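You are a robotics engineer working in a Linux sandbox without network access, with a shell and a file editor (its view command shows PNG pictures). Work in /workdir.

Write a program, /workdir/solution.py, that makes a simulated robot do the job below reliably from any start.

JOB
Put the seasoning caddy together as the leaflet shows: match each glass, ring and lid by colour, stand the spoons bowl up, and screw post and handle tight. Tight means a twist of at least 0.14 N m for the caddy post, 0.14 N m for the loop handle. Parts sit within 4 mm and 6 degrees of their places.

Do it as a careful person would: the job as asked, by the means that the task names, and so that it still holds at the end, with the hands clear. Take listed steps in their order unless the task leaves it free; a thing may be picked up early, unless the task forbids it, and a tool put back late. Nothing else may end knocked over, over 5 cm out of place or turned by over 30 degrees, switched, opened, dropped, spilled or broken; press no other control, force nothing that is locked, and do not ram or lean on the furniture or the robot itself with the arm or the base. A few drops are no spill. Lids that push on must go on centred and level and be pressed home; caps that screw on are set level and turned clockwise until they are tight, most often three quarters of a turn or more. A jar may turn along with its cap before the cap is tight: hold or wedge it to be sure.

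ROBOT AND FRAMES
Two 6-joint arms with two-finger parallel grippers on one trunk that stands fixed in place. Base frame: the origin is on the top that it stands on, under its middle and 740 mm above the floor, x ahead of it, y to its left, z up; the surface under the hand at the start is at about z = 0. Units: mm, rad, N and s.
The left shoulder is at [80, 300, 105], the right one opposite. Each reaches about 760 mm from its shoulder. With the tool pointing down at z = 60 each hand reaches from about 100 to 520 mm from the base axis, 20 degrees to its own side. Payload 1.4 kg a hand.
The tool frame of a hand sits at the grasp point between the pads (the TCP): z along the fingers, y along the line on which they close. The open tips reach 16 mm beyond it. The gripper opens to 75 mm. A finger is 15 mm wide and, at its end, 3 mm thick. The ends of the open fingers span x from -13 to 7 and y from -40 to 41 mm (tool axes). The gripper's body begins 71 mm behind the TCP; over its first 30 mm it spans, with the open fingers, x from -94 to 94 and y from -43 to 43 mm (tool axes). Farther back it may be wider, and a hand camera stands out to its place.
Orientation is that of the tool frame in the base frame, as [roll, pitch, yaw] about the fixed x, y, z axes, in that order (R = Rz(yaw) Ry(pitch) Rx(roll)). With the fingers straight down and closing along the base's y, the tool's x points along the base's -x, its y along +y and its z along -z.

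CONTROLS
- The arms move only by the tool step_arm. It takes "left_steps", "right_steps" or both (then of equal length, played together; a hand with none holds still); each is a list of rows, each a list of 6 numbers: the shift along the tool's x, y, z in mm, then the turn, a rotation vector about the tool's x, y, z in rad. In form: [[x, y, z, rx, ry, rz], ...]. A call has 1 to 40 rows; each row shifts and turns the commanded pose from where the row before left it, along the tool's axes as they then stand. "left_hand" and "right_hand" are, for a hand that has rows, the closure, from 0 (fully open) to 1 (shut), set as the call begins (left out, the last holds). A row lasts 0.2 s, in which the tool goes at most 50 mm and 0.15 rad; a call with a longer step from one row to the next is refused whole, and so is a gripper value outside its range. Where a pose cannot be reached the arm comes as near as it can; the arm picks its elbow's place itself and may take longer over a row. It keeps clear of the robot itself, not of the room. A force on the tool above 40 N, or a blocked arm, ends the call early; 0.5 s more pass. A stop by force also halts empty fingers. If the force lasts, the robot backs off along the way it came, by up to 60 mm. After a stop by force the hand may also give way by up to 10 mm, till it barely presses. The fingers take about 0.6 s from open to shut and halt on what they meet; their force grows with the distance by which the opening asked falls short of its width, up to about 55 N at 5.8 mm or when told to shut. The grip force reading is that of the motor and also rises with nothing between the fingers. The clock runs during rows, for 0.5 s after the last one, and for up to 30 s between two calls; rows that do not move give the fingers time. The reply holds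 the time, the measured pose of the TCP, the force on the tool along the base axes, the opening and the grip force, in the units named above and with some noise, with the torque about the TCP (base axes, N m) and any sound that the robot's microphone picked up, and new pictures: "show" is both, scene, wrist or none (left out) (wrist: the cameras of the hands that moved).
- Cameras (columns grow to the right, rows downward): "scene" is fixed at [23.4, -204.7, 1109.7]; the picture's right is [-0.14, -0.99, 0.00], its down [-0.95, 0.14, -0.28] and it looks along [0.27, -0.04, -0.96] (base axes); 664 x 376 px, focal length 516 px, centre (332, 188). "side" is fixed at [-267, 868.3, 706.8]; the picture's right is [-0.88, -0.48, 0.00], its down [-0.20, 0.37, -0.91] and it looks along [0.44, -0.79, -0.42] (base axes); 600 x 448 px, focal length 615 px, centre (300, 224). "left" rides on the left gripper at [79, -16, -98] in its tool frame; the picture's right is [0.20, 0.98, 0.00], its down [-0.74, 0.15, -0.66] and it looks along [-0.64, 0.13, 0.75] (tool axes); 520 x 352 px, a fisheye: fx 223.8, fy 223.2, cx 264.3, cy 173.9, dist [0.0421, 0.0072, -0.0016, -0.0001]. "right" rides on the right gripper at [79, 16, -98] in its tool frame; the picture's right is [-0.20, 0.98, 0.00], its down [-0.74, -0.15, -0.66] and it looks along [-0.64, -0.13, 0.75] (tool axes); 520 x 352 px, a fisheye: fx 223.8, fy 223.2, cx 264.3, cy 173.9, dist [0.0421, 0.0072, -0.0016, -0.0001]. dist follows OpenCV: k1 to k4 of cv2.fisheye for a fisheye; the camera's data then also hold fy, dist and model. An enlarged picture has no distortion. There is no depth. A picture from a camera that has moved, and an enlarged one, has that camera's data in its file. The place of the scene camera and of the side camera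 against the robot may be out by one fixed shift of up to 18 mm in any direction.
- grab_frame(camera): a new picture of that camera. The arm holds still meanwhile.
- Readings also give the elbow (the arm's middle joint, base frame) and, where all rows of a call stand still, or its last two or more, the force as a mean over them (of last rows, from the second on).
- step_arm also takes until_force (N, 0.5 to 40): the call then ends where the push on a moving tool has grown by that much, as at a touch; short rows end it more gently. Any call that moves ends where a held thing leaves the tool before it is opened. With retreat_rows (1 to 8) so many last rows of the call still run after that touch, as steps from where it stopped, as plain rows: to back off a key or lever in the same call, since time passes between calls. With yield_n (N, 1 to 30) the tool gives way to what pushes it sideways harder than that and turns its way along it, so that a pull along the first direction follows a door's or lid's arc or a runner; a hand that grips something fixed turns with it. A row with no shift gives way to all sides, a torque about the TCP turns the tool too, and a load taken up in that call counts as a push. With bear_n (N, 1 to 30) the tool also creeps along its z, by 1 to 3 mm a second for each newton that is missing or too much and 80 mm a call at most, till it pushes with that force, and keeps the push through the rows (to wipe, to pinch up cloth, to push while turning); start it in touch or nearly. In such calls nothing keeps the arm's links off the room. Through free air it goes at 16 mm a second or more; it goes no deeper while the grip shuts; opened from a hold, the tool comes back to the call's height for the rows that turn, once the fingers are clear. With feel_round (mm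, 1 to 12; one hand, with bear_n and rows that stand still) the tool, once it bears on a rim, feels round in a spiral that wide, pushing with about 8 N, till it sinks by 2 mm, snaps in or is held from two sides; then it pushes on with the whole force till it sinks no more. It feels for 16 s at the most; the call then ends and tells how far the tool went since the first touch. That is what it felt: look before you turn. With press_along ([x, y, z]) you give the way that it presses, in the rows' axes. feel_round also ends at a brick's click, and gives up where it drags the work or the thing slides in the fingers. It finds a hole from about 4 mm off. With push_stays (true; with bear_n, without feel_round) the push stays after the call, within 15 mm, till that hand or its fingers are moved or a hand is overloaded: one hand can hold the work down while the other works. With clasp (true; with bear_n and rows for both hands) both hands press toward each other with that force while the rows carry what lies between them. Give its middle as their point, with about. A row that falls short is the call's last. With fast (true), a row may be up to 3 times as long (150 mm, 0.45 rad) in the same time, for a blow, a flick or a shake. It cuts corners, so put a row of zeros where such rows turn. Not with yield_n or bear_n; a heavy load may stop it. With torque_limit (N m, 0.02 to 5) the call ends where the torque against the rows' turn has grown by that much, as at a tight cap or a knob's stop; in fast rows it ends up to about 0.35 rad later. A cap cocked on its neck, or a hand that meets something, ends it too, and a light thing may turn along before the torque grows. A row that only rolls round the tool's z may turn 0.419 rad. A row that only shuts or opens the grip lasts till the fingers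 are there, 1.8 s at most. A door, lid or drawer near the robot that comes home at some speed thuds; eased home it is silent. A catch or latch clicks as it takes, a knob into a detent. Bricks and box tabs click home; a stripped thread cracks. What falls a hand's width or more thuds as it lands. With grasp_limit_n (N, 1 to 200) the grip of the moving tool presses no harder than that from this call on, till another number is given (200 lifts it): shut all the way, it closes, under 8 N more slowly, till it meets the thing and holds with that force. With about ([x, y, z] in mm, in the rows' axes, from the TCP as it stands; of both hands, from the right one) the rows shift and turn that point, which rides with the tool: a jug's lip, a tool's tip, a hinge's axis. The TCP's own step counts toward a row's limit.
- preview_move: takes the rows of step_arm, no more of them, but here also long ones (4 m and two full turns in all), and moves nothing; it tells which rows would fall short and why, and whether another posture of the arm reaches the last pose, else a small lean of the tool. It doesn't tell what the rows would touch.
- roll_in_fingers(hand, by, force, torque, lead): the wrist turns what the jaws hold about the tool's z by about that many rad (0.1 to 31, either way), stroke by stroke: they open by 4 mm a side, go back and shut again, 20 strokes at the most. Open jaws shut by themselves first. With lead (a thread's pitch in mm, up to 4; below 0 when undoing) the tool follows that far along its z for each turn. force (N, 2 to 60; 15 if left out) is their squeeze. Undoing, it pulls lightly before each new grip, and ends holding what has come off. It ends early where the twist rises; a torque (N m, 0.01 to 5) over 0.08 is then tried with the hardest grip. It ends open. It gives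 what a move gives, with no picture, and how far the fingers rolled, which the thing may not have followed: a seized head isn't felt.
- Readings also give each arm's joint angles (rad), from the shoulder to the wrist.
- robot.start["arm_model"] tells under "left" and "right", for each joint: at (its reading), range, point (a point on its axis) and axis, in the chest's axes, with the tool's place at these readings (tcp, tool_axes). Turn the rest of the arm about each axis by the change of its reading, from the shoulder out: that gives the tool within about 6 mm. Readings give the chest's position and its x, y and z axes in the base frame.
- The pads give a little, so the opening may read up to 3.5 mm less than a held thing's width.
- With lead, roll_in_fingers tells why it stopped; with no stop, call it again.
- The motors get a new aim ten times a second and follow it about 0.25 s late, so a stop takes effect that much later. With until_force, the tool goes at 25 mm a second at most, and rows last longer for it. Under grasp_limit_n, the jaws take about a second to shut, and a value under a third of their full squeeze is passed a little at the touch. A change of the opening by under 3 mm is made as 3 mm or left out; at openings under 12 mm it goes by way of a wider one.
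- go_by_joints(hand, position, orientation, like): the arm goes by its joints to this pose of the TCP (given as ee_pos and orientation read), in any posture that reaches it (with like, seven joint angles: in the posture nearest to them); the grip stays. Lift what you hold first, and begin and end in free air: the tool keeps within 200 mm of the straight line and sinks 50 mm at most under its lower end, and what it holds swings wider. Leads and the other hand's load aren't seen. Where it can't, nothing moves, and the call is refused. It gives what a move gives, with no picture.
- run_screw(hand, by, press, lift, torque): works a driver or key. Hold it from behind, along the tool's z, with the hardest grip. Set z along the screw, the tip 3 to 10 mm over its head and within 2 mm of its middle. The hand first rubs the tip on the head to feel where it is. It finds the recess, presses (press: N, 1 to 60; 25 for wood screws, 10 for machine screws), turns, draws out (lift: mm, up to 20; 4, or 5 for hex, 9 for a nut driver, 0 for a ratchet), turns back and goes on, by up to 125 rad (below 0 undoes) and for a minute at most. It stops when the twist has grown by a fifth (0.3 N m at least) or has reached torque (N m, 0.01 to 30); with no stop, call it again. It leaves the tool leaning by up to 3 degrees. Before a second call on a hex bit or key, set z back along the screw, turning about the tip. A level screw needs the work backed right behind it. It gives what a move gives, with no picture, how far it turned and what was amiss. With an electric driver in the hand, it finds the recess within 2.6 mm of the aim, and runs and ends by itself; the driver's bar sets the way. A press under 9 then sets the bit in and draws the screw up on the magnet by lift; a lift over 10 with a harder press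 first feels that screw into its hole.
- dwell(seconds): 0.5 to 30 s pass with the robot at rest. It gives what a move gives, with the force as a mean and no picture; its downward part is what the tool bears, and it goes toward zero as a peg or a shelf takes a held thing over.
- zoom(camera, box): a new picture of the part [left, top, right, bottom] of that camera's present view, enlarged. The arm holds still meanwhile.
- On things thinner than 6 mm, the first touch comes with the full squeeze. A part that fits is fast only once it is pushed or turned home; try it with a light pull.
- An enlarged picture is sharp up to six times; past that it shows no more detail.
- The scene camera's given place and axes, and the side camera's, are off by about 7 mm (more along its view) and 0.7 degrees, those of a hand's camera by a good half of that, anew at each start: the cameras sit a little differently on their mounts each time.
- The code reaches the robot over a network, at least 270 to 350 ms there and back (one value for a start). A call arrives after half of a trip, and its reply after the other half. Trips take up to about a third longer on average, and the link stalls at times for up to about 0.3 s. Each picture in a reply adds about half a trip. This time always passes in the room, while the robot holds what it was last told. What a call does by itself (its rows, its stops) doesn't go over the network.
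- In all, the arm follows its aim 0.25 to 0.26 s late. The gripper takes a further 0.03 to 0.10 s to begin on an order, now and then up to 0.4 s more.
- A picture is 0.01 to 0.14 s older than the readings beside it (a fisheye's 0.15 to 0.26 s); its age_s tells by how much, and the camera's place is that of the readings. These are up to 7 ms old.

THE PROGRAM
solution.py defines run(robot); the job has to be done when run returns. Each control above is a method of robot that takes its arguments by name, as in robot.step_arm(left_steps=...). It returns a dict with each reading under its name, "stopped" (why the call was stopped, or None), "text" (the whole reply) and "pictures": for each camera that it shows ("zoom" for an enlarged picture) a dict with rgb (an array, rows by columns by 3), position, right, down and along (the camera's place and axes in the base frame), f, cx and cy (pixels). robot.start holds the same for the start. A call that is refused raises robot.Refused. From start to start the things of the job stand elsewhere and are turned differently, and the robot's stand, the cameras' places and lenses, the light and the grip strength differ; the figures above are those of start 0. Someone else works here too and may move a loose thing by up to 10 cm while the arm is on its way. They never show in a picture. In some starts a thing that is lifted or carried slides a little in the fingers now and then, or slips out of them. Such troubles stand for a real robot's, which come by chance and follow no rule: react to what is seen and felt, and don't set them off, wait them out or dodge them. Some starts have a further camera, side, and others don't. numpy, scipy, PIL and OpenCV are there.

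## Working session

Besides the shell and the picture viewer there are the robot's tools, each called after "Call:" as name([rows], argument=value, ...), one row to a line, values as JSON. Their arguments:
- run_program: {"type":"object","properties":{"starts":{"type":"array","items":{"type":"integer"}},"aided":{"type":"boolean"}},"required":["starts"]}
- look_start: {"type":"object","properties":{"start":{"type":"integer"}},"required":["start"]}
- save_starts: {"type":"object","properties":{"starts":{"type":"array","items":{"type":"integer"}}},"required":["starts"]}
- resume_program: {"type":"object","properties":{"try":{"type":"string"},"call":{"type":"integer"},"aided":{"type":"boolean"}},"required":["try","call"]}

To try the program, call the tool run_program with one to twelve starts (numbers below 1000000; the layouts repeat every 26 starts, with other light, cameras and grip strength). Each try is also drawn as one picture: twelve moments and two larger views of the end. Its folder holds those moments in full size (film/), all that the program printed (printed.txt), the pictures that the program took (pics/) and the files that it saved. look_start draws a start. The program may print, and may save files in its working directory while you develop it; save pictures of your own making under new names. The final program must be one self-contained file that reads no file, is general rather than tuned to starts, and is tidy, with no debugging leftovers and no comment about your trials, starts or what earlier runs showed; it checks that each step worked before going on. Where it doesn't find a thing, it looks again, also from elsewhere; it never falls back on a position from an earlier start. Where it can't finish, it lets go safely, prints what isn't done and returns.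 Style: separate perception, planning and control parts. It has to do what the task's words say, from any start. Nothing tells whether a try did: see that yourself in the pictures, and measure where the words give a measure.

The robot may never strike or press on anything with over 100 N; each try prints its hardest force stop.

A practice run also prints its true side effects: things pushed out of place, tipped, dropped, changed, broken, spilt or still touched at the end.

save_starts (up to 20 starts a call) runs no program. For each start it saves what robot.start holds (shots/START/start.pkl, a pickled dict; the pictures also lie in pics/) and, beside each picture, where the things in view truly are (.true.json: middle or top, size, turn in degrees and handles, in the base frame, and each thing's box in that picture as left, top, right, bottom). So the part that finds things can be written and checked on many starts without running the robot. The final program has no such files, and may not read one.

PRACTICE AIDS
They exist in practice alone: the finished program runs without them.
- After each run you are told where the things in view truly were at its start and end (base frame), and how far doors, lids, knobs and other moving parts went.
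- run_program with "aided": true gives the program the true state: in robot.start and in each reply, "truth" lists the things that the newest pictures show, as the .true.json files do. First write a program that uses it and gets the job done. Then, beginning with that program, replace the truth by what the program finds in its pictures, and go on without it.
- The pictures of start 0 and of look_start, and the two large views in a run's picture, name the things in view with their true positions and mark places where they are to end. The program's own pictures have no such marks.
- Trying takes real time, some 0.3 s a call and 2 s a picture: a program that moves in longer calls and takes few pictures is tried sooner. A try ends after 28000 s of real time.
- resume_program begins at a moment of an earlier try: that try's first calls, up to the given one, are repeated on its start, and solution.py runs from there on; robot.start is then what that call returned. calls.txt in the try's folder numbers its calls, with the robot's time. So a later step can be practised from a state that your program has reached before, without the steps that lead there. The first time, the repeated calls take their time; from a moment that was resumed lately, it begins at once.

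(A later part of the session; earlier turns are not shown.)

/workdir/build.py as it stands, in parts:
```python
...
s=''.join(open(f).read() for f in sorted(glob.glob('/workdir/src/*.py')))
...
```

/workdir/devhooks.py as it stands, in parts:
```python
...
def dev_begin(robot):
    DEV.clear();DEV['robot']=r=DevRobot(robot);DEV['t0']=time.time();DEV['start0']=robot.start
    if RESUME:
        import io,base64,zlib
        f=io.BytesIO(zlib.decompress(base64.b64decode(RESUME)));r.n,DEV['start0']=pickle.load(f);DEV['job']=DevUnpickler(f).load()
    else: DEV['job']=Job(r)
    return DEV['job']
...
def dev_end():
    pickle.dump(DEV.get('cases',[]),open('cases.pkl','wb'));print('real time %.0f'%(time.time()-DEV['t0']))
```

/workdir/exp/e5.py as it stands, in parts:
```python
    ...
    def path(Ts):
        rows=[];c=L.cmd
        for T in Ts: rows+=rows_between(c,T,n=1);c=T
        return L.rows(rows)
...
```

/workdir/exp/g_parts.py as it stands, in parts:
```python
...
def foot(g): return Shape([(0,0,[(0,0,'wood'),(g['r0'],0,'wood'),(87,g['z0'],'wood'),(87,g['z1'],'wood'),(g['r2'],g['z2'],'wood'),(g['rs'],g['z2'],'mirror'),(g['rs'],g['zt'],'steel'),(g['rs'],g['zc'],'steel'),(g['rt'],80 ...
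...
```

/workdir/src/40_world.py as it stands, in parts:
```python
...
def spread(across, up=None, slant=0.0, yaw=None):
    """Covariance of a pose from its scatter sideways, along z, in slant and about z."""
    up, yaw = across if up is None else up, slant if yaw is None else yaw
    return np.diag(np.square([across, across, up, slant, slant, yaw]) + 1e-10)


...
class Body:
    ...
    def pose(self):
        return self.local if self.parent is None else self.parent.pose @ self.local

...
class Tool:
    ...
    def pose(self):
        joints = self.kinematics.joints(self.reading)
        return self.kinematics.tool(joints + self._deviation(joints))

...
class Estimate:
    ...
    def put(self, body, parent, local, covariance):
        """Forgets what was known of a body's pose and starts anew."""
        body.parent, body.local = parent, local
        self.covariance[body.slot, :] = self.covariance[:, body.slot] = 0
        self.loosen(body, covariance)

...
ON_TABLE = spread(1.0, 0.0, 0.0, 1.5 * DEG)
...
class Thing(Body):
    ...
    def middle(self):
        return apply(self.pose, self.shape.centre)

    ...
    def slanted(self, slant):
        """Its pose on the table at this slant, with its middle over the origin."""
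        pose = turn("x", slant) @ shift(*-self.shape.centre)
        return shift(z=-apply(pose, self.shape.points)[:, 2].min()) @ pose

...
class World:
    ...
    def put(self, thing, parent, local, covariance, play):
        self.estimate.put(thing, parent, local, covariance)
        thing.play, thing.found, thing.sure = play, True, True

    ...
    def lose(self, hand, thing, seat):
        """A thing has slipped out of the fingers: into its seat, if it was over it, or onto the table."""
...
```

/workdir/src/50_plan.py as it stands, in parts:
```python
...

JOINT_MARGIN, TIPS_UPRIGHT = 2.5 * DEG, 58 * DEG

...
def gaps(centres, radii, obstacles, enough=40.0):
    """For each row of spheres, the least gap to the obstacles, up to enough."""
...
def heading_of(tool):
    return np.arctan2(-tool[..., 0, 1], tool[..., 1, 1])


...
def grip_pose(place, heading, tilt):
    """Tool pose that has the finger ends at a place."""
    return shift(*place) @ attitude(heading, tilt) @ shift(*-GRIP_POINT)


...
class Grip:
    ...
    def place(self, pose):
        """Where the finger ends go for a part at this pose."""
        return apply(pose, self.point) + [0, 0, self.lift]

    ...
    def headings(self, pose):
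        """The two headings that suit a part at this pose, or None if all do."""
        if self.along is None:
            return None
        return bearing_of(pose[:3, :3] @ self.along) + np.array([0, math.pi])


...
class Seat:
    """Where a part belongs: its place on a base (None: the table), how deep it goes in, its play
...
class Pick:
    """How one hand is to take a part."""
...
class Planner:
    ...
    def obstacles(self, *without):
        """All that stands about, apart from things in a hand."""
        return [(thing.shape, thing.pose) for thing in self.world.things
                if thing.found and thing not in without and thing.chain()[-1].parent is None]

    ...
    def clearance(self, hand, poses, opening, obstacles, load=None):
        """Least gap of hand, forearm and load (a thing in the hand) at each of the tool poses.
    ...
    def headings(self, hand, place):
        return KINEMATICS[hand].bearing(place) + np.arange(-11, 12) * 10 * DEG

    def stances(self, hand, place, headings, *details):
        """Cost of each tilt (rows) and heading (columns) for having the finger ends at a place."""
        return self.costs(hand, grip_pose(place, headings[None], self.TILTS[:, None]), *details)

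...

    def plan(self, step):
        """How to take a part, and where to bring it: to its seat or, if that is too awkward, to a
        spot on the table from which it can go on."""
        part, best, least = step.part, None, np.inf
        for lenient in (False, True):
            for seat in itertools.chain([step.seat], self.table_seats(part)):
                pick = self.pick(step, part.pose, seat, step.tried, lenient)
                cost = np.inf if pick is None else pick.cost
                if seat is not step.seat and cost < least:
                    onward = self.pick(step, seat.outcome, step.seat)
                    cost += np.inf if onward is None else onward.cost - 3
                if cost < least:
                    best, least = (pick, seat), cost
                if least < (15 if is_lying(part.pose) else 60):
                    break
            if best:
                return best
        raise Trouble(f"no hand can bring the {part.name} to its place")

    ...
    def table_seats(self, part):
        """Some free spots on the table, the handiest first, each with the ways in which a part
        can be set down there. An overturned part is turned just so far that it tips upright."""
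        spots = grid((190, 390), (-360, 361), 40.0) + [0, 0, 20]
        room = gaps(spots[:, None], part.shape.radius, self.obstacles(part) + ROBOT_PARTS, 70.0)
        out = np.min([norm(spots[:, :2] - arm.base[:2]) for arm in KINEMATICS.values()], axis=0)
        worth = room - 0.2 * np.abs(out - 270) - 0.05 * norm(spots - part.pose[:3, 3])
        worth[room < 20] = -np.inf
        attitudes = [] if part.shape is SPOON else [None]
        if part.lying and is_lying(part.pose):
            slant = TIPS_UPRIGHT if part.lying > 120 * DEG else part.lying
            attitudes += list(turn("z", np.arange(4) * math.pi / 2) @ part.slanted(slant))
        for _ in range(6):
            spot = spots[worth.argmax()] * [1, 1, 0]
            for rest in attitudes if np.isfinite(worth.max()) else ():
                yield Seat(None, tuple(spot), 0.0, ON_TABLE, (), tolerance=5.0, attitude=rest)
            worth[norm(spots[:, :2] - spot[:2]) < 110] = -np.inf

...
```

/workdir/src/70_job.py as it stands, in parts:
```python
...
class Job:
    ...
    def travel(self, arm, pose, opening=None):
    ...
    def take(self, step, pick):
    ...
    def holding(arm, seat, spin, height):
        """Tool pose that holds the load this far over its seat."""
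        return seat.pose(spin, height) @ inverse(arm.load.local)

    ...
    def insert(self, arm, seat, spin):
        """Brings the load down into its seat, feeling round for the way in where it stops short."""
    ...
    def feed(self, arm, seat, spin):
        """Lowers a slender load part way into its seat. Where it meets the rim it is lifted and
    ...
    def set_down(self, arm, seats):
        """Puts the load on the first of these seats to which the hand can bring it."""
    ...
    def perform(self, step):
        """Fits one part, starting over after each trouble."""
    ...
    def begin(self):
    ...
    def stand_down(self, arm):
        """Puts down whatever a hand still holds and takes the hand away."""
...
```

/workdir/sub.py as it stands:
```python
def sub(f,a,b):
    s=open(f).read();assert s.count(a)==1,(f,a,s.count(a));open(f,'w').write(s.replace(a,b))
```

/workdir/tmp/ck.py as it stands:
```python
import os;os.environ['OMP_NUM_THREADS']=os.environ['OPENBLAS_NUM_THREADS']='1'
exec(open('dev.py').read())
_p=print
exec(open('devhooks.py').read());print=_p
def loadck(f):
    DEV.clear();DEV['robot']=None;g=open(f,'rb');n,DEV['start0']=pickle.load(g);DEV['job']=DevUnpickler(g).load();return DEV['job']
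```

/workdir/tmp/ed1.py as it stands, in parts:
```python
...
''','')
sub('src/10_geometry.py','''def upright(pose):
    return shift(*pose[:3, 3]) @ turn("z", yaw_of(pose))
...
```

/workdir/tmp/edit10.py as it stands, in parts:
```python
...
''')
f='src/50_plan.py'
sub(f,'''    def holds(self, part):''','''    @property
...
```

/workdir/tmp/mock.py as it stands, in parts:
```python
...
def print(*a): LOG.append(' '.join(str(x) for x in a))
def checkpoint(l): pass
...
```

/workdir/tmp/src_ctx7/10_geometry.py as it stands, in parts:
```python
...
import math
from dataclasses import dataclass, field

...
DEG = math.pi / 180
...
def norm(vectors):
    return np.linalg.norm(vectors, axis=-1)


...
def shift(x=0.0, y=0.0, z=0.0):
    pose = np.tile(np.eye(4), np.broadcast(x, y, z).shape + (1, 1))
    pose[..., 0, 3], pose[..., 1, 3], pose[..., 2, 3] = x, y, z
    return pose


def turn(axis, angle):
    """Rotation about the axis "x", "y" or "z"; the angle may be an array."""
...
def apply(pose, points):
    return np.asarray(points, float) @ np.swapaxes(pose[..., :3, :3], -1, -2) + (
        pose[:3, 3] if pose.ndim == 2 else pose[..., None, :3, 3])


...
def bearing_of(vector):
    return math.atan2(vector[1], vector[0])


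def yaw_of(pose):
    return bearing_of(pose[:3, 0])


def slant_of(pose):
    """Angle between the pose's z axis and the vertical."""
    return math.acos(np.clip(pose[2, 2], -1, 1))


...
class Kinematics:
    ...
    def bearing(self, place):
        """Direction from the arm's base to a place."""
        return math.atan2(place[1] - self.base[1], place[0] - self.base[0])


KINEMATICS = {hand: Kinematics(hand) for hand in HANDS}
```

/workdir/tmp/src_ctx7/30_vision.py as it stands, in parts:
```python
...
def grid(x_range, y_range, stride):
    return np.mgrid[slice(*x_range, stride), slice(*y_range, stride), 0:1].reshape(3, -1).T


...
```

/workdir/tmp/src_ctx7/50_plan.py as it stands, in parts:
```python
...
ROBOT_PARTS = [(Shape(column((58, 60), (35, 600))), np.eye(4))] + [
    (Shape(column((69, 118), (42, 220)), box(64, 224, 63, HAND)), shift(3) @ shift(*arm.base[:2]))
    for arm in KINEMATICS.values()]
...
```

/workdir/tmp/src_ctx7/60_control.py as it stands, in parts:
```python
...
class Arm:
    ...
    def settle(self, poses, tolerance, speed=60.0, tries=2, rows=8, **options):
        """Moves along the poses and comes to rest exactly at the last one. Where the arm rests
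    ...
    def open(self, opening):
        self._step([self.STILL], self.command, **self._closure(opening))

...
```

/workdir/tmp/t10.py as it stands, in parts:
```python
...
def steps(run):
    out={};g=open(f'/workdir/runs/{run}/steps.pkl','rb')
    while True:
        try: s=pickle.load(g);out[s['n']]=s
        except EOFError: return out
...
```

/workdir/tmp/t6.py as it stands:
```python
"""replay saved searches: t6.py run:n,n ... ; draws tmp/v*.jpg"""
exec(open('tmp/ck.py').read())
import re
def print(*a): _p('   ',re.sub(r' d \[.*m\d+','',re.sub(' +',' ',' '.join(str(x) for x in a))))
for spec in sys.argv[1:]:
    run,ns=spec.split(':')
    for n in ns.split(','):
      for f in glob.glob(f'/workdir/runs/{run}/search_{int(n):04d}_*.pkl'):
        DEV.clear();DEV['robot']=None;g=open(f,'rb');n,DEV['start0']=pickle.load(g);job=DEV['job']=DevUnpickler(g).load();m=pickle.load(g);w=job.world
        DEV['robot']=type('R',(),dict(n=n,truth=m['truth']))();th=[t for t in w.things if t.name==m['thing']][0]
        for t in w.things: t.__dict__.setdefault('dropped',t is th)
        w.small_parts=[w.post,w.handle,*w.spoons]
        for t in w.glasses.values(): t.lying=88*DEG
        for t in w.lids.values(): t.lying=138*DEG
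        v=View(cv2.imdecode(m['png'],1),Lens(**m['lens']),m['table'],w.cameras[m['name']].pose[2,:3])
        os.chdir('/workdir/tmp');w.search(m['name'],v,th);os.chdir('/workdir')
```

```bash
cd /workdir && for r in 024_start7 024_start10 024_start4; do L=$(grep -E "search (scene|right|left) .* lid" runs/$r/log.txt | awk '{print $1}' | tr -d '[]' | awk -v r=$r '$1>20 && (r!="024_start7" || $1>600)' | uniq | tr '\n' ',' | sed 's/,$//'); python3 tmp/t6.py $r:$L 2>&1 | grep lid | sed -E 's/ c \[.*\] slant/ slant/' | cut -c1-200; done; cat tmp/o1.txt | cut -c1-1200
```

```text
     [606] search scene white lid: ok q 1.00 1.00 0.00 1.00 0.47 0.77 0.96 0.82 0.97 0.89 0.97 1.00 slant 1.1 T[445 -92 15] y-63 t0 err[ 1.9 -1.4 -0.1]
     [609] search right white lid: ok q 0.96 0.95 0.96 0.95 0.24 0.24 0.27 0.57 0.23 0.36 slant 0.0 T[445 -92 15] y-63 t0 err[ 2.8 -4.1 -0.5]
     [679] search scene green lid: ok q 1.00 1.00 1.00 0.52 0.57 0.53 0.55 0.49 0.50 0.97 0.58 slant 0.0 T[119 1 15] y-83 t0 err[ 0.3 -0.7 -0.5]
     [682] search left green lid: ok q 0.91 0.91 0.92 0.90 0.22 0.21 0.20 0.17 0.34 0.16 0.15 0.34 slant 0.0 T[119 1 15] y-83 t0 err[ 2.7 -1.6 -0.5]
     [295] search scene red lid: ok q 1.00 1.00 1.00 1.00 0.48 0.45 0.36 0.77 0.63 0.47 0.74 0.41 slant 0.0 T[ 495 -312 15] y-111 t0 err[ 6. 14.1 -0.5]
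     [298] search right red lid: ok q 0.94 0.94 0.93 0.93 0.22 0.30 0.19 0.36 0.18 0.17 0.36 0.18 slant 0.0 T[ 495 -312 15] y-111 t0 err[ 6.5 16. -0.5]
     [374] search scene green lid: ok q 1.00 1.00 1.00 1.00 0.49 0.64 0.62 0.79 0.59 0.58 0.52 0.54 slant 4.9 T[246 112 15] y-11 t0 err[-9.2 8.9 1. ]
     [377] search left green lid: ok q 1.00 1.00 1.00 1.00 0.19 0.35 0.15 0.23 0.36 0.18 0.17 0.36 slant 0.2 T[246 112 15] y-11 t0 err[-6.8 7.8 -0.6]
     [422] search scene white lid: ok q 1.00 1.00 1.00 1.00 0.49 1.00 0.34 1.00 0.73 0.44 0.47 1.00 slant 137.9 T[ 274 -207 15] y-58 t0 err[3.4 8.6 0.7]
     [425] search right white lid: ok q 0.99 0.99 0.99 0.99 0.21 0.23 0.25 0.24 0.20 0.21 0.33 0.13 slant 0.0 T[ 274 -207 15] y-58 t0 err[ 4.4 9. -0.5]
     [440] search scene white lid: ok q 1.00 1.00 1.00 1.00 0.44 1.00 1.00 0.53 0.46 0.51 0.32 1.00 slant 139.3 T[ 231 -150 15] y-59 t0 err[0.7 6.7 0.7]
     [443] search right white lid: ok q 0.98 0.98 0.98 0.98 0.21 0.21 0.17 0.16 0.36 0.16 0.17 0.36 slant 0.0 T[ 231 -150 15] y-59 t0 err[ 1.7 7.5 -0.5]
     [489] search scene yellow lid: ok q 1.00 1.00 1.00 1.00 0.55 0.55 0.64 0.47 0.57 0.53 0.32 0.54 slant 0.0 T[199 136 15] y-74 t0 err[-8.8 6.8 -0.5]
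     [491] search right yellow lid: ok q 0.90 0.90 0.90 0.89 0.15 0.20 0.24 0.16 0.16 0.20 0.17 0.15 slant 0.0 T[199 136 15] y-74 t0 err[-7.2 8.1 -0.5]
     [317] search scene yellow lid: ok q 1.00 1.00 1.00 1.00 0.49 0.57 0.57 0.54 0.30 1.00 0.33 0.56 slant 142.0 T[ 235 -147 18] y-134 t9 err[ 4.2 -0.6 -2.3]
     [320] search right yellow lid: ok q 0.97 0.96 0.52 0.97 0.17 0.41 0.31 0.67 0.17 0.24 0.41 0.14 slant 7.9 T[ 235 -147 18] y-134 t9 err[ 3.6 -2.4 -2.5]
     [361] search scene red lid: ok q 1.00 1.00 1.00 1.00 0.38 0.42 0.51 0.32 0.36 0.39 0.31 0.40 slant 0.0 T[ 462 -357 15] y-88 t0 err[ 1.3 -1.5 -0.5]
     [364] search right red lid: ok q 0.90 0.91 0.89 0.92 0.19 0.36 0.15 0.35 0.34 0.17 0.14 0.35 slant 0.0 T[ 462 -357 15] y-88 t0 err[ 3.3 -1. -0.5]
     [409] search scene white lid: ok q 1.00 1.00 1.00 1.00 0.43 0.54 0.50 0.52 1.00 0.46 0.45 1.00 slant 135.9 T[ 369 -322 15] y-85 t0 err[-0.6 1. 0.6]
     [412] search right white lid: ok q 0.98 0.98 0.98 0.98 0.20 0.36 0.29 0.18 0.18 0.32 0.13 0.34 slant 0.0 T[ 369 -322 15] y-85 t0 err[ 1.5 -0.4 -0.5]
     [455] search scene green lid: ok q 1.00 1.00 1.00 1.00 0.53 0.74 0.34 1.00 0.62 0.55 0.41 0.59 slant 0.0 T[ 255 -333 15] y-94 t0 err[ 0.5 -1.7 -0.5]
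     [458] search right green lid: ok q 0.94 0.94 0.93 0.93 0.16 0.35 0.20 0.16 0.13 0.36 0.27 0.16 slant 0.0 T[ 255 -333 15] y-94 t0 err[ 2. -0.8 -0.5]
```

```bash
cd /workdir && sleep 120; cat tmp/o1.txt | cut -c1-1500; ps aux | grep mock | head -3
```

```text
agent     9158  0.0  0.0   4320  2672 ?        S    15:25   0:00 grep mock
```

```bash
cd /workdir && pkill -f tmp/mock.py; grep -E '^== checkpoint [0-9]' runs/024_start8/log.txt | cut -c1-60 | tr '\n' ';'; cat > tmp/t12.py <<'E'
"""plan feasibility for fallen parts: t12.py run/ck index count"""
exec(open('tmp/ck.py').read())
job=loadck('runs/'+sys.argv[1]);w=job.world;step=job.steps[int(sys.argv[2])];p=step.part;rng=np.random.default_rng(0);old=p.pose
if 'lid' in p.name: p.lying=138*DEG;step.standing,step.lying=LID_GRIPS
for k in range(int(sys.argv[3])):
    for _ in range(200):
        c=old[:2,3]+rng.uniform(0,.9)*(w.foot.pose[:2,3]-old[:2,3])+rng.normal(size=2)*50
        q=shift(*c)@turn('z',rng.uniform(0,6.3))@p.slanted(p.lying)
        if gaps(apply(q,p.shape.points)[None],0.,job.planner.obstacles(p)+ROBOT_PARTS)[0]>4: break
    w.put(p,None,q,spread(.1),ON_TABLE);t0=time.time();g=gaps(apply(q,p.shape.points)[None],0.,job.planner.obstacles(p)+ROBOT_PARTS)[0]
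    try: pk,seat=job.planner.plan(step);r=f"{pk.hand} z{pk.grip.point[2]} h{pk.heading/DEG:.0f} t{pk.tilt/DEG:.0f} c{pk.cost:.0f} "+('seat' if seat is step.seat else f'table {np.round(seat.place[:2])} s{slant_of(seat.pose())/DEG:.0f}')
    except Trouble as e: r='FAIL'
    print(p.middle.round(0),'dir %.0f gap %.0f'%(bearing_of(q[:3,2])/DEG,g),r,'%.1fs'%(time.time()-t0),flush=True)
E
```

```text
== checkpoint 0 ring frame at call 9, clock 14.5, real 38;== checkpoint 1 post at call 28, clock 72.5, real 98;== checkpoint 2 yellow glass at call 140, clock 346.7, real ;== checkpoint 3 red glass at call 173, clock 419.9, real 594;== checkpoint 4 white glass at call 218, clock 528.1, real 7;== checkpoint 5 green glass at call 338, clock 827.1, real 1;== checkpoint 6 yellow lid at call 394, clock 978.8, real 13;== checkpoint 7 red lid at call 442, clock 1093.7, real 1431;== checkpoint 8 white lid at call 462, clock 1139.0, real 14;== checkpoint 9 green lid at call 511, clock 1235.7, real 15;== checkpoint 10 loop handle at call 558, clock 1338.8, real;== checkpoint 11 spoon 4 at call 715, clock 1672.3, real 219;== checkpoint 12 spoon 3 at call 743, clock 1742.4, real 227;== checkpoint 13 spoon 2 at call 770, clock 1816.0, real 237;== checkpoint 14 spoon 1 at call 793, clock 1877.5, real 245;
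```

```bash
cd /workdir && (timeout 400 python3 tmp/t12.py 024_start8/ck_0462.pkl 8 12 > tmp/o1.txt 2>&1 & timeout 400 python3 tmp/t12.py 024_start8/ck_0793.pkl 14 24 > tmp/o2.txt 2>&1; wait); cat tmp/o1.txt tmp/o2.txt
```

```text
[ 300. -303.   16.] dir -89 gap 40 right z8.5 h-89 t-35 c10 table [ 310. -360.] s58 0.9s
[ 356. -257.   16.] dir -27 gap 10 FAIL 4.8s
[ 427. -432.   16.] dir 144 gap 40 right z8.5 h324 t50 c11 table [ 310. -360.] s58 0.8s
[ 369. -291.   16.] dir -96 gap 40 right z8.5 h-96 t-35 c10 table [ 350. -320.] s58 1.3s
[ 376. -287.   16.] dir 50 gap 40 FAIL 10.3s
[ 387. -362.   16.] dir 22 gap 40 FAIL 9.5s
[ 357. -247.   16.] dir 39 gap 14 FAIL 8.7s
[ 425. -367.   16.] dir -4 gap 40 FAIL 8.3s
[ 400. -254.   16.] dir -36 gap 12 FAIL 9.2s
[ 398. -354.   16.] dir -71 gap 40 FAIL 9.9s
[ 348. -253.   16.] dir -110 gap 11 right z8.5 h-110 t-35 c11 table [ 350. -320.] s58 1.5s
[ 252. -313.   16.] dir -115 gap 26 right z8.5 h65 t50 c13 table [ 190. -200.] s58 8.0s
[ 310. -256.    4.] dir -84 gap 6 right z52 h-84 t-35 c15 seat 37.2s
[ 243. -350.    4.] dir -89 gap 40 right z52 h-89 t10 c6 table [ 190. -160.] s90 40.0s
[ 330. -277.    4.] dir -27 gap 40 right z52 h-27 t-25 c17 seat 49.3s
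[ 319. -332.    4.] dir -96 gap 40 right z52 h-96 t-35 c15 seat 53.7s
[ 333. -322.    4.] dir 50 gap 40 right z52 h50 t10 c5 table [ 190. -160.] s90 51.7s
[ 293. -299.    4.] dir 39 gap 40 right z52 h39 t10 c5 table [ 190. -160.] s90 52.6s
[ 385. -242.    4.] dir 32 gap 5 right z36 h32 t45 c11 table [ 190. -160.] s90 38.8s
[ 273. -296.    4.] dir 135 gap 40 right z52 h135 t-35 c16 seat 50.4s
```

```bash
cd /workdir && cat > tmp/edit11.py <<'E'
from sub import sub
f='src/50_plan.py'
sub(f,'JOINT_MARGIN, TIPS_UPRIGHT = 2.5 * DEG, 58 * DEG','JOINT_MARGIN, TIPS_UPRIGHT, OVERTURNED = 2.5 * DEG, 68 * DEG, 120 * DEG')
sub(f,'''                    onward = self.pick(step, seat.outcome, step.seat)
                    cost += np.inf if onward is None else onward.cost - 3
''','''                    cost += self.onward_cost(step, seat)
''')
sub(f,'''    def plan(self, step):''','''    def onward_cost(self, step, spot):
        """Cost of bringing a part on from a spot on the table; an overturned one has to be righted first."""
        overturned = slant_of(spot.outcome) > OVERTURNED
        goal = replace(spot, attitude=turn("z", yaw_of(spot.outcome)) @ step.part.slanted(TIPS_UPRIGHT))
        pick = self.pick(step, spot.outcome, goal if overturned else step.seat)
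        return np.inf if pick is None else pick.cost - 3 * (not overturned)

    def plan(self, step):''')
sub(f,'''            slant = TIPS_UPRIGHT if part.lying > 120 * DEG else part.lying
            attitudes += list(turn("z", np.arange(4) * math.pi / 2) @ part.slanted(slant))''',
'''            for slant in (TIPS_UPRIGHT, part.lying) if part.lying > OVERTURNED else (part.lying,):
                attitudes += list(turn("z", np.arange(4) * math.pi / 2) @ part.slanted(slant))''')
sub('src/10_geometry.py','import dataclass, field','import dataclass, field, replace')
E
python3 -c "import sys;sys.path.insert(0,'/workdir');exec(open('tmp/edit11.py').read())"; (timeout 200 python3 tmp/t12.py 024_start8/ck_0462.pkl 8 12 > tmp/o1.txt 2>&1 & timeout 200 python3 tmp/t12.py 024_start8/ck_0442.pkl 7 12 > tmp/o2.txt 2>&1; wait); cat tmp/o1.txt tmp/o2.txt
```

```text
[ 300. -303.   16.] dir -89 gap 40 right z8.5 h-89 t-25 c9 table [ 310. -360.] s68 1.3s
[ 356. -257.   16.] dir -27 gap 10 right z8.5 h-27 t-20 c24 table [230.  80.] s68 22.3s
[ 427. -432.   16.] dir 144 gap 40 right z8.5 h324 t45 c7 table [ 310. -360.] s68 1.1s
[ 369. -291.   16.] dir -96 gap 40 right z8.5 h-96 t-35 c12 table [ 350. -320.] s68 1.0s
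[ 376. -287.   16.] dir 50 gap 40 right z8.5 h50 t20 c4 table [190. -80.] s138 6.7s
[ 387. -362.   16.] dir 22 gap 40 right z8.5 h22 t10 c4 table [ 310. -360.] s138 2.8s
[ 357. -247.   16.] dir 39 gap 14 right z8.5 h39 t40 c9 table [230. 240.] s138 17.4s
[ 425. -367.   16.] dir -4 gap 40 right z8.5 h-4 t15 c4 table [ 310. -360.] s138 2.2s
[ 400. -254.   16.] dir -36 gap 12 right z8.5 h-36 t-5 c7 table [190. -80.] s138 21.4s
[ 398. -354.   16.] dir -71 gap 40 right z8.5 h-71 t-20 c10 table [ 350. -320.] s68 2.2s
[ 348. -253.   16.] dir -110 gap 11 right z8.5 h-110 t-35 c8 table [ 350. -320.] s68 2.2s
[ 252. -313.   16.] dir -115 gap 26 right z8.5 h65 t45 c11 table [ 310. -360.] s68 1.5s
[ 346. -296.   16.] dir -89 gap 40 right z8.5 h-89 t-20 c9 table [190. -80.] s68 2.9s
[ 377. -253.   16.] dir -27 gap 6 right z8.5 h-27 t-20 c26 table [230.  80.] s68 25.6s
[ 512. -418.   16.] dir 144 gap 40 right z8.5 h324 t45 c9 table [190. -80.] s68 1.7s
[ 409. -285.   16.] dir -96 gap 40 right z8.5 h-96 t-25 c8 table [190. -80.] s68 2.2s
[ 410. -282.   16.] dir 50 gap 40 right z8.5 h50 t20 c4 table [190. -80.] s138 3.7s
[ 464. -349.   16.] dir 22 gap 34 right z8.5 h22 t15 c3 table [190. -80.] s138 3.8s
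[ 406. -239.   16.] dir 39 gap 5 FAIL 0.9s
[ 483. -191.   16.] dir 32 gap 12 right z8.5 h32 t15 c20 table [190. -80.] s138 17.5s
[ 506. -354.   16.] dir -4 gap 14 right z8.5 h-4 t35 c6 table [230. 240.] s138 20.2s
[ 419. -251.   16.] dir -36 gap 16 right z8.5 h-36 t-5 c5 table [190. -80.] s138 7.2s
[ 450. -345.   16.] dir -71 gap 40 right z8.5 h-71 t15 c4 table [190. -80.] s138 6.8s
[ 413. -242.   16.] dir -110 gap 4 right z8.5 h70 t45 c13 table [ 190. -200.] s68 26.4s
```

```bash
cd /workdir && cat exp/full.py; sed -n 1,200p devhooks.py | head -120; cat build.py
```

```text
FIRST,LAST=0,99
def run(robot):
    job=dev_begin(robot)
    try:
        try:
            if not RESUME: job.begin()
            for k,step in enumerate(job.steps):
                if FIRST<=k<=LAST and not step.done:
                    checkpoint(f'{k} {step.part.name}');job.perform(step)
            if LAST>=15:
                checkpoint('review');job.review()
                for step in job.steps:
                    if not step.done: print('REVIEW FAILED',step.part.name);job.perform(step)
        except Trouble: print(traceback.format_exc())
        for arm in job.arms.values(): job.stand_down(arm)
        checkpoint('end')
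    except Exception: print(traceback.format_exc())
    finally: dev_end()


# ---------------- dev hooks (not part of the final program) ----------------
import pickle, time, os, sys, traceback
np.set_printoptions(precision=2, suppress=True, linewidth=200)
class DevRobot:
    def __init__(s, robot): s.r=robot; s.start=robot.start; s.Refused=robot.Refused; s.n=0; s.truth={}; s.last=robot.start; s.clock=0
    def __getattr__(s, name):
        f=getattr(s.r,name)
        def call(**kw):
            t0=time.time();cpu=t0-DEV.get('t1',t0);s.n+=1; r=f(**kw); s.last=r; c0=s.clock; s.clock=r.get('clock',s.clock);DEV['t1']=time.time()
            for h in HANDS:
                if h+'_steps' in kw or kw.get('hand')==h:
                    a=DEV['job'].arms[h];rd=read_pose(r,h)
                    info=f"{h} rows {len(kw.get(h+'_steps',[]))} { {k:v for k,v in kw.items() if 'steps' not in k} } pos {rd[:3,3]} lag {rd[:3,3]-a.command[:3,3]} F {r[h+'_contact_force']} M {r[h+'_wrist_torque']} open {r[h+'_opening']}";break
            else: info=kw.get('camera','')
            if name=='step_arm':
                with open('steps.pkl','ab') as g: pickle.dump(dict(n=s.n,hand=h,kw=kw,before=a.command,payload=a.tool.payload,bearing=a.bearing,reply={k:v for k,v in r.items() if k not in('pictures','truth')}),g)
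            with open('trace.txt','a') as g: g.write(f"{s.n} {name} clock {s.clock} dt {s.clock-c0:.1f} real {DEV['t1']-t0:.1f} cpu {cpu:.1f} {info}\n")
            for line in r.get('text','').split('\n'):
                if not line.startswith(('left_','right_','clock','chest','truth')) and 'joints allow' not in line and name not in ('zoom','grab_frame'): print(f'   [{s.n}] TEXT',line[:300])
            for k in r:
                if 'sound' in k or 'heard' in k or 'micro' in k: print(f'   [{s.n}] SOUND',k,r[k])
            s.note(r)
            return r
        return call
    def note(s,r):
        if 'truth' in r and r.get('pictures'): s.truth=r['truth']
DEV={}
def dev_overlay(view,items,others):
    im=view.rgb.copy()
    for shape,pose in items:
        e=visible_edges(view,shape,pose,[o for o in others if o[0] is not shape],5)
        if not len(e.points): continue
        o,w=match_edges(view,e,1.3)
        for p,ww,oo in zip(e.pixels,w,o): cv2.circle(im,tuple(int(v) for v in p*16-8),11,(255,0,255) if ww>.06 and abs(oo)<1.3 else (0,0,0),-1,cv2.LINE_AA,4)
    return im
def dev_truth(thing):
    alias={'red glass':'chilli','white glass':'sugar','yellow glass':'fish','green glass':'vinegar'}
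    n=alias.get(thing.name,thing.name.split()[0] if 'spoon ' in thing.name and 'rack' not in thing.name else thing.name)
    ts=[t for t in DEV['robot'].truth if n in t['name']]
    if not ts: return ''
    half={'foot':40,'ring frame':26,'post':32,'loop handle':39}.get(thing.name,38 if 'glass' in thing.name else 14.5 if 'lid' in thing.name else 57.5)
    c=apply(thing.pose,[0,0,half]);t=min(ts,key=lambda t:norm(c-t['centre']))
    return f"T{np.array(t['centre']).astype(int)} y{t['yaw']:.0f} t{t['tilt']:.0f} err{(c-t['centre']).round(1)}"
_fit_shape=fit_shape
def fit_shape(view,shape,expected,cov,scene):
    f=_fit_shape(view,shape,expected,cov,scene);DEV.setdefault('fits',[]).append((f,expected,cov,scene,shape));return f
_ca=colour_agreement
def colour_agreement(*a):
    v=_ca(*a);DEV.setdefault('cas',[]).append(v);return v
_ta=background_agreement
def background_agreement(*a):
    v=_ta(*a);DEV.setdefault('tas',[]).append(v);return v
_print=print
def print(*a):
    with open('log.txt','a') as f: _print(*a,file=f)
def dev_wrap(name):
    orig=getattr(World,name)
    def wrapped(self,cam,view,thing,*a):
        DEV['fits']=[];DEV['cas']=[];DEV['tas']=[];before=thing.pose;t0=time.time();ok=orig(self,cam,view,thing,*a);n=DEV['robot'].n
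        if DEV['fits']:
            f,exp,cov,scene,shape=max(DEV['fits'],key=lambda x:x[0].quality);d=step_between(exp,f.pose)
            print(f"   [{n}] {name} {cam} {thing.name}: {'ok' if ok else 'NO' if ok is False else 'hid'} q",' '.join('%.2f'%x[0].quality for x in DEV['fits']),*(['c',np.array(DEV['cas']),'a',np.array(DEV['tas'])] if DEV['cas'] else []),'d',(thing.pose[:3,:3]@d[:3]).round(1),(d[3:]/DEG).round(1),'m%.0f'%(d@np.linalg.solve(cov,d)),'slant %.1f'%(slant_of(thing.pose)/DEG),dev_truth(thing))
            if DEV.get('view') is not view: DEV['view']=view;DEV['im']=view.rgb.copy()
            v=View.__new__(View);v.__dict__=dict(view.__dict__,rgb=DEV['im']);DEV['im']=dev_overlay(v,[(shape,f.pose)],scene)
            cv2.imwrite(f'v{n:04d}.jpg',DEV['im'][::-1,::-1,::-1] if cam in HANDS else DEV['im'][...,::-1],[1,88])
            DEV.setdefault('cases',[]).append(dict(n=n,name=thing.name,cam=cam,ok=ok,lens=vars(view.lens),table=view.table,exp=exp,cov=cov,pose=f.pose,q=f.quality,opening=self.openings.get(cam),mount=self.cameras[cam].local,
                camera=self.cameras[cam].pose,reading=self.tools[cam].reading if cam in HANDS else None,poses={t.name:t.pose for t in self.things if t.found},truth=DEV['robot'].truth))
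        else: print(f"   [{n}] {name} {cam} {thing.name}: no candidates")
        return ok
    setattr(World,name,wrapped)
dev_wrap('measure');dev_wrap('search')
class DevPickler(pickle.Pickler):
    def persistent_id(s,o):
        if isinstance(o,DevRobot): return ('robot',)
        if isinstance(o,type) and o.__name__ in globals() and globals()[o.__name__] is o: return ('class',o.__name__)
        if isinstance(o,Shape): return ('shape',[t.name for t in DEV['job'].world.things if t.shape is o][0])
        if isinstance(o,dict) and 'pictures' in o: return ('reply',{k:v for k,v in o.items() if k!='pictures'})
class DevUnpickler(pickle.Unpickler):
    def persistent_load(s,p):
        if p[0]=='robot': return DEV['robot']
        if p[0]=='class': return globals()[p[1]]
        if p[0]=='reply': return p[1]
        if 'fresh' not in DEV: DEV['fresh']=World(type('R',(),{'start':DEV['start0']})())
        return [t.shape for t in DEV['fresh'].things if t.name==p[1]][0]
def checkpoint(label):
    r=DEV['robot'];print(f'== checkpoint {label} at call {r.n}, clock {r.clock}, real {time.time()-DEV["t0"]:.0f}')
    with open(f'ck_{r.n:04d}.pkl','wb') as f:
        pickle.dump((r.n,DEV['start0']),f);DevPickler(f).dump(DEV['job'])
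def dev_begin(robot):
    DEV.clear();DEV['robot']=r=DevRobot(robot);DEV['t0']=time.time();DEV['start0']=robot.start
    if RESUME:
        import io,base64,zlib
        f=io.BytesIO(zlib.decompress(base64.b64decode(RESUME)));r.n,DEV['start0']=pickle.load(f);DEV['job']=DevUnpickler(f).load()
    else: DEV['job']=Job(r)
    return DEV['job']
_search=World.search
def saving_search(w,name,view,thing):
    n=DEV['robot'].n
    if thing.found and DEV.get('save',True) and hasattr(DEV['robot'],'clock'):
        with open(f'search_{n:04d}_{thing.name.replace(" ","")}.pkl','wb') as f:
            pickle.dump((n,DEV['start0']),f);DevPickler(f).dump(DEV['job'])
            pickle.dump(dict(name=name,thing=thing.name,png=cv2.imencode('.png',view.rgb)[1],lens=vars(view.lens),table=view.table,truth=DEV['robot'].truth),f)
    return _search(w,name,view,thing)
World.search=saving_search
def dev_end():
    pickle.dump(DEV.get('cases',[]),open('cases.pkl','wb'));print('real time %.0f'%(time.time()-DEV['t0']))
"""python3 build.py final | dev [exp file] [checkpoint file]"""
import sys,glob,base64,zlib
s=''.join(open(f).read() for f in sorted(glob.glob('/workdir/src/*.py')))
if sys.argv[1]=='dev':
    s+=open('/workdir/devhooks.py').read()
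    ck=[a for a in sys.argv[2:] if a.endswith('.pkl')]
    s+='RESUME=%r\n'%(base64.b64encode(zlib.compress(open(ck[0],'rb').read())).decode() if ck else None)
    s+=open(([a for a in sys.argv[2:] if a.endswith('.py')]+['/workdir/exp/full.py'])[0]).read()
open('/workdir/solution.py','w').write(s);compile(s,'solution.py','exec');print(len(s.splitlines()),'lines')
```

```bash
cd /workdir && cat > exp/flip.py <<'E'
def overturn(job,step,side):
    w=job.world;pl=job.planner;p=step.part
    hand='right' if p.pose[1,3]<0 else 'left';base=KINEMATICS[hand].base
    spots=grid((120,420),(-520,521),15.)+[0,0,20];room=gaps(spots[:,None],40.,pl.obstacles(p)+ROBOT_PARTS,70.);out=norm(spots[:,:2]-base[:2])
    spot=spots[(room-1.0*np.abs(out-215)).argmax()]*[1,1,0];seat=Seat(None,tuple(spot),0.,ON_TABLE,(),tolerance=5.)
    pk=pl.pick(step,p.pose,seat);arm=job.take(step,pk);job.set_down(arm,[seat])
    g=step.standing[0];H=pl.headings(hand,spot);c=pl.stances(hand,g.place(p.pose),H,g.pick_opening,(0,20,45),pl.obstacles(p))
    row=np.flatnonzero(np.isfinite(c.min(1)))[0];row=max(row,2);pk=Pick(hand,g,H[c[row].argmin()],pl.TILTS[row]);arm=job.take(step,pk)
    spot=spots[(room-.5*np.abs(out-330)).argmax()]*[1,1,0];tilt=pk.tilt+104*DEG
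    for z in range(30,120,5):
        pose=grip_pose(spot+[0,0,z],KINEMATICS[hand].bearing(spot)+side,tilt)
        if pl.clearance(hand,pose[None],45.,pl.obstacles(),p)[0]>6: break
    job.travel(arm,pose);arm.settle([pose],5.);arm.open(60.);print('OVERTURNED',p.name,z,tilt/DEG)
    w.lose(hand,p,None);arm.load=None;step.tried=[]
def run(robot):
    job=dev_begin(robot)
    try:
        job.begin();w=job.world
        lids=sorted([s for s in job.steps if 'lid' in s.part.name],key=lambda s:norm(s.seat.base.pose[:2,3]-[200,-250]))[:2]
        for step,side in zip(lids,(0.,.8)):
            try:
                checkpoint('flip '+step.part.name);overturn(job,step,side);checkpoint('flipped');job.perform(step)
            except Trouble as t:
                print('FAILED',t);[job.stand_down(a) for a in job.arms.values()]
        job.perform(job.steps[0]);feed=job.feed
        def biased(arm,seat,spin):
            bias=BIAS.pop(0) if BIAS else 0;ahead=turn('z',heading_of(arm.pose))[:3,0];print('BIAS',bias)
            job.holding=lambda *a:shift(*bias*ahead)@Job.holding(*a)
            arm.settle([job.holding(arm,seat,spin,seat.depth+5)],.9)
            try: feed(arm,seat,spin)
            finally: del job.holding
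        job.feed=biased;BIAS=[-5,4.5,-6.5]
        for step in job.steps[-4:-1]:
            try: checkpoint(step.part.name);job.perform(step)
            except Trouble as t:
                print('FAILED',t);[job.stand_down(a) for a in job.arms.values()]
        for arm in job.arms.values(): job.stand_down(arm)
        checkpoint('end')
    except Exception: print(traceback.format_exc())
    finally: dev_end()
E
python3 build.py dev exp/flip.py
```

```text
2662 lines
```

Call:
run_program(starts=[0,11,2], aided=true)

```text
start 0: the program ran to its end; ended at 428 s after 169 calls; force stops 0; side effects: caddy sauce lid on the floor; picture: runs/025_start0/film.png
truly, at the start (base frame, mm): caddy foot middle [305.0, -187.0, 40.0], turned -81.0 degrees; chilli flakes glass middle [455.0, -298.0, 38.0], turned -88.0 degrees; red lid middle [505.0, -460.0, 15.0], turned -60.0 degrees; seasoning spoon middle [267.0, -598.0, 63.0], turned -95.0 degrees; sugar glass middle [331.0, -341.0, 38.0], turned -76.0 degrees; white lid middle [386.0, -477.0, 15.0], turned -60.0 degrees; seasoning spoon middle [324.0, -624.0, 63.0], turned -111.0 degrees; fish sauce glass middle [144.0, -87.0, 38.0], turned -96.0 degrees; yellow lid middle [114.0, 22.0, 15.0], turned -107.0 degrees; seasoning spoon middle [381.0, -644.0, 63.0], turned -111.0 degrees; vinegar glass middle [228.0, -355.0, 38.0], turned -103.0 degrees; green lid middle [296.0, -481.0, 15.0], turned -80.0 degrees; seasoning spoon middle [437.0, -665.0, 63.0], turned -110.0 degrees; ring frame middle [405.0, 66.0, 26.0], turned -92.0 degrees; caddy post middle [419.0, 220.0, 44.0], turned -85.0 degrees; loop handle middle [513.0, 229.0, 51.0], turned -85.0 degrees
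truly, at the end (base frame, mm): caddy foot middle [305.0, -187.0, 40.0], turned -81.0 degrees; chilli flakes glass middle [455.0, -298.0, 38.0], turned -88.0 degrees; red lid middle [505.0, -460.0, 15.0], turned -60.0 degrees; seasoning spoon middle [267.0, -598.0, 63.0], turned -95.0 degrees; sugar glass middle [331.0, -341.0, 38.0], turned -76.0 degrees; white lid middle [386.0, -477.0, 15.0], turned -60.0 degrees; seasoning spoon middle [324.0, -624.0, 63.0], turned -111.0 degrees; fish sauce glass middle [144.0, -87.0, 38.0], turned -96.0 degrees; yellow lid middle [204.0, 490.0, -725.0], turned 18.0 degrees; seasoning spoon middle [381.0, -644.0, 63.0], turned -111.0 degrees; vinegar glass middle [228.0, -355.0, 38.0], turned -103.0 degrees; green lid middle [229.0, -356.0, 84.0], turned -10.0 degrees; seasoning spoon middle [437.0, -665.0, 63.0], turned -110.0 degrees; ring frame middle [305.0, -187.0, 42.0], turned -91.0 degrees; caddy post middle [419.0, 220.0, 44.0], turned -85.0 degrees; loop handle middle [513.0, 229.0, 51.0], turned -85.0 degrees

start 11: the program ran to its end; ended at 596 s after 234 calls; force stops 0; side effects: none; picture: runs/025_start11/film.png
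truly, at the start (base frame, mm): caddy foot middle [302.0, 25.0, 40.0], turned -70.0 degrees; chilli flakes glass middle [437.0, -181.0, 38.0], turned -85.0 degrees; red lid middle [443.0, -257.0, 15.0], turned -94.0 degrees; seasoning spoon middle [290.0, -379.0, 63.0], turned -120.0 degrees; sugar glass middle [347.0, -193.0, 38.0], turned -78.0 degrees; white lid middle [331.0, -273.0, 15.0], turned -96.0 degrees; seasoning spoon middle [342.0, -409.0, 63.0], turned -120.0 degrees; fish sauce glass middle [121.0, 126.0, 38.0], turned -86.0 degrees; yellow lid middle [259.0, 357.0, 15.0], turned -96.0 degrees; seasoning spoon middle [394.0, -439.0, 63.0], turned -120.0 degrees; vinegar glass middle [209.0, -170.0, 38.0], turned -113.0 degrees; green lid middle [192.0, -260.0, 15.0], turned -61.0 degrees; seasoning spoon middle [446.0, -469.0, 63.0], turned -120.0 degrees; ring frame middle [400.0, 230.0, 26.0], turned -90.0 degrees; caddy post middle [382.0, 369.0, 44.0], turned -83.0 degrees; loop handle middle [476.0, 380.0, 51.0], turned -83.0 degrees
truly, at the end (base frame, mm): caddy foot middle [302.0, 25.0, 40.0], turned -70.0 degrees; chilli flakes glass middle [437.0, -181.0, 38.0], turned -85.0 degrees; red lid middle [443.0, -257.0, 15.0], turned -94.0 degrees; seasoning spoon middle [290.0, -379.0, 63.0], turned -120.0 degrees; sugar glass middle [347.0, -193.0, 38.0], turned -78.0 degrees; white lid middle [347.0, -192.0, 84.0], turned -41.0 degrees; seasoning spoon middle [342.0, -409.0, 63.0], turned -120.0 degrees; fish sauce glass middle [121.0, 126.0, 38.0], turned -86.0 degrees; yellow lid middle [259.0, 357.0, 15.0], turned -96.0 degrees; seasoning spoon middle [394.0, -439.0, 63.0], turned -120.0 degrees; vinegar glass middle [209.0, -170.0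, 38.0], turned -113.0 degrees; green lid middle [208.0, -169.0, 84.0], turned -141.0 degrees; seasoning spoon middle [446.0, -469.0, 63.0], turned -120.0 degrees; ring frame middle [302.0, 25.0, 42.0], turned -86.0 degrees; caddy post middle [382.0, 369.0, 44.0], turned -83.0 degrees; loop handle middle [476.0, 380.0, 51.0], turned -83.0 degrees

start 2: the program ran to its end; ended at 612 s after 246 calls; force stops 0; side effects: none; picture: runs/025_start2/film.png
truly, at the start (base frame, mm): caddy foot middle [345.0, 16.0, 40.0], turned -105.0 degrees; chilli flakes glass middle [475.0, -143.0, 38.0], turned -95.0 degrees; red lid middle [461.0, -223.0, 15.0], turned -84.0 degrees; seasoning spoon middle [311.0, -325.0, 63.0], turned -87.0 degrees; sugar glass middle [356.0, -158.0, 38.0], turned -91.0 degrees; white lid middle [337.0, -235.0, 15.0], turned -85.0 degrees; seasoning spoon middle [371.0, -322.0, 63.0], turned -87.0 degrees; fish sauce glass middle [174.0, 260.0, 38.0], turned -69.0 degrees; yellow lid middle [150.0, 360.0, 15.0], turned -103.0 degrees; seasoning spoon middle [431.0, -319.0, 63.0], turned -87.0 degrees; vinegar glass middle [147.0, -105.0, 38.0], turned -124.0 degrees; green lid middle [226.0, -273.0, 15.0], turned -58.0 degrees; seasoning spoon middle [491.0, -316.0, 63.0], turned -87.0 degrees; ring frame middle [364.0, 227.0, 26.0], turned -91.0 degrees; caddy post middle [271.0, 461.0, 44.0], turned -50.0 degrees; loop handle middle [344.0, 522.0, 51.0], turned -50.0 degrees
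truly, at the end (base frame, mm): caddy foot middle [345.0, 16.0, 40.0], turned -105.0 degrees; chilli flakes glass middle [475.0, -143.0, 38.0], turned -95.0 degrees; red lid middle [461.0, -223.0, 15.0], turned -84.0 degrees; seasoning spoon middle [311.0, -325.0, 63.0], turned -87.0 degrees; sugar glass middle [356.0, -158.0, 38.0], turned -91.0 degrees; white lid middle [356.0, -158.0, 84.0], turned -94.0 degrees; seasoning spoon middle [371.0, -322.0, 63.0], turned -87.0 degrees; fish sauce glass middle [174.0, 260.0, 38.0], turned -69.0 degrees; yellow lid middle [150.0, 360.0, 15.0], turned -103.0 degrees; seasoning spoon middle [431.0, -319.0, 63.0], turned -87.0 degrees; vinegar glass middle [147.0, -105.0, 38.0], turned -124.0 degrees; green lid middle [146.0, -105.0, 84.0], turned 143.0 degrees; seasoning spoon middle [491.0, -316.0, 63.0], turned -87.0 degrees; ring frame middle [345.0, 16.0, 42.0], turned -89.0 degrees; caddy post middle [271.0, 461.0, 44.0], turned -50.0 degrees; loop handle middle [344.0, 522.0, 51.0], turned -50.0 degrees
```

```bash
cd /workdir; for r in 025_start0 025_start11 025_start2; do echo "#### $r"; grep -E '^(OVERT|Trouble|FAILED|pick|== checkpoint|pressed|width|BIAS|[A-Za-z]*Error|  File)' runs/$r/log.txt | sed -E 's/Grip\(point=//; s/, along=.*\) ([-0-9]+ [-0-9]+ [0-9.]+)$/ \1/' | cut -c1-110 | uniq | tr '\n' ';' | cut -c1-2500; echo; done
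```

```text
#### 025_start0
== checkpoint flip green lid at call 9, clock 13.5, real 38;pick green lid right (0, 0, 22), width=19 -42 15 4.0;width 17.9 25.8;pressed to 7.8;pick green lid right (0, 0, 22), width=19 -175 -45 0.0;width 17.6 27.2;OVERTURNED green lid 110 59.00000000000001;== checkpoint flipped at call 44, clock 111.2, real 155;pick green lid right (0, 0, 8.5), width=57 40 10 3.3;width 54.9 26.3;pressed to 1.4;pick green lid left (0, 0, 8.5), width=57 -113 -25 7.5;width 55.4 27.2;pressed to 2.0;pick green lid right (0, 0, 22), width=19 89 15 5.9;width 17.6 26.7;pressed to 0.3;== checkpoint flip yellow lid at call 121, clock 310.2, real 373;pick yellow lid left (0, 0, 22), width=19 -78 10 4.2;width 17.6 27.6;pressed to -2.7;FAILED the yellow lid is not seen where it should be;pick ring frame right (0, 0, 43.5), width=27 35 20 7.1;width 24.6 38.1;pressed to 0.3;== checkpoint spoon 4 at call 169, clock 427.3, real 513;  File "solution.py", line 2656, in run;  File "solution.py", line 2603, in checkpoint;AttributeError: Can't get local object 'run.<locals>.biased';

#### 025_start11
== checkpoint flip green lid at call 9, clock 14.9, real 35;pick green lid right (0, 0, 22), width=19 -37 15 4.5;width 17.6 28.7;pressed to 2.6;pick green lid right (0, 0, 22), width=19 -175 -45 0.0;width 17.6 27.5;OVERTURNED green lid 90 59.00000000000001;== checkpoint flipped at call 41, clock 108.3, real 137;pick green lid right (0, 0, 8.5), width=57 312 25 3.7;width 55.2 29.4;pressed to 5.1;pick green lid left (0, 0, 8.5), width=57 -88 -30 8.7;width 55.2 29.5;pressed to 5.4;pick green lid right (0, 0, 22), width=19 73 25 5.9;width 17.6 27.1;pressed to -0.0;== checkpoint flip white lid at call 120, clock 314.4, real 376;pick white lid right (0, 0, 22), width=19 3 15 4.0;width 17.6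 27.8;pressed to 2.5;pick white lid right (0, 0, 22), width=19 -175 -45 0.0;width 17.6 28.8;OVERTURNED white lid 40 59.00000000000001;== checkpoint flipped at call 154, clock 396.6, real 468;pick white lid right (0, 0, 8.5), width=57 -81 -25 11.8;width 54.9 29.2;pressed to 0.1;pick white lid right (0, 0, 22), width=19 70 20 5.4;width 17.6 28.7;pressed to -0.3;pick ring frame left (0, 0, 43.5), width=27 -34 20 7.2;width 26.0 41.4;pressed to 0.5;== checkpoint spoon 4 at call 234, clock 595.8, real 711;  File "solution.py", line 2656, in run;  File "solution.py", line 2603, in checkpoint;AttributeError: Can't get local object 'run.<locals>.biased';

#### 025_start2
== checkpoint flip green lid at call 9, clock 14.5, real 39;pick green lid right (0, 0, 22), width=19 -38 15 4.4;width 17.6 26.9;pressed to 1.5;pick green lid right (0, 0, 22), width=19 -147 -45 0.0;width 17.6 26.9;OVERTURNED green lid 40 59.00000000000001;== checkpoint flipped at call 42, clock 103.8, real 139;pick green lid right (0, 0, 8.5), width=57 45 -25 11.8;Trouble: the green lid is not seen where it should be.;pick green lid right (0, 0, 8.5), width=57 47 15 5.4;Trouble: the green lid is not seen where it should be.;pick green lid right (0, 0, 8.5), width=57 -4 -20 12.6;width 55.4 26.7;pressed to 7.1;pick green lid left (0, 0, 22), width=19 -62 15 5.4;width 17.6 27.9;pressed to -0.6;== checkpoint flip white lid at call 131, clock 329.8, real 403;pick white lid right (0, 0, 22), width=19 13 10 4.1;width 17.6 25.6;pressed to 2.4;pick white lid right (0, 0, 22), width=19 -147 -45 0.0;width 17.6 27.1;OVERTURNED white lid 40 59.00000000000001;== checkpoint flipped at call 166, clock 420.9, real 501;pick white lid right (0, 0, 8.5), width=57 277 15 4.0;width 54.7 28.4;Trouble: the right arm was stopped: stopped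 in row 16 (right hand): the held thing left the tool; the commande;Trouble: the white lid has slipped out of the fingers.;pick white lid right (0, 0, 22), width=19 3 15 5.6;width 17.6 27.2;pressed to 2.6;pressed to -0.8;pick ring frame left (0, 0, 43.5), width=27 -34 20 7.0;width 25.9 39.8;pressed to -0.4;== checkpoint spoon 4 at call 246, clock 611.8, real 738;  File "solution.py", line 2656, in run;  File "solution.py", line 2603, in checkpoint;AttributeError: Can't get local object 'run.<locals>.biased';
```

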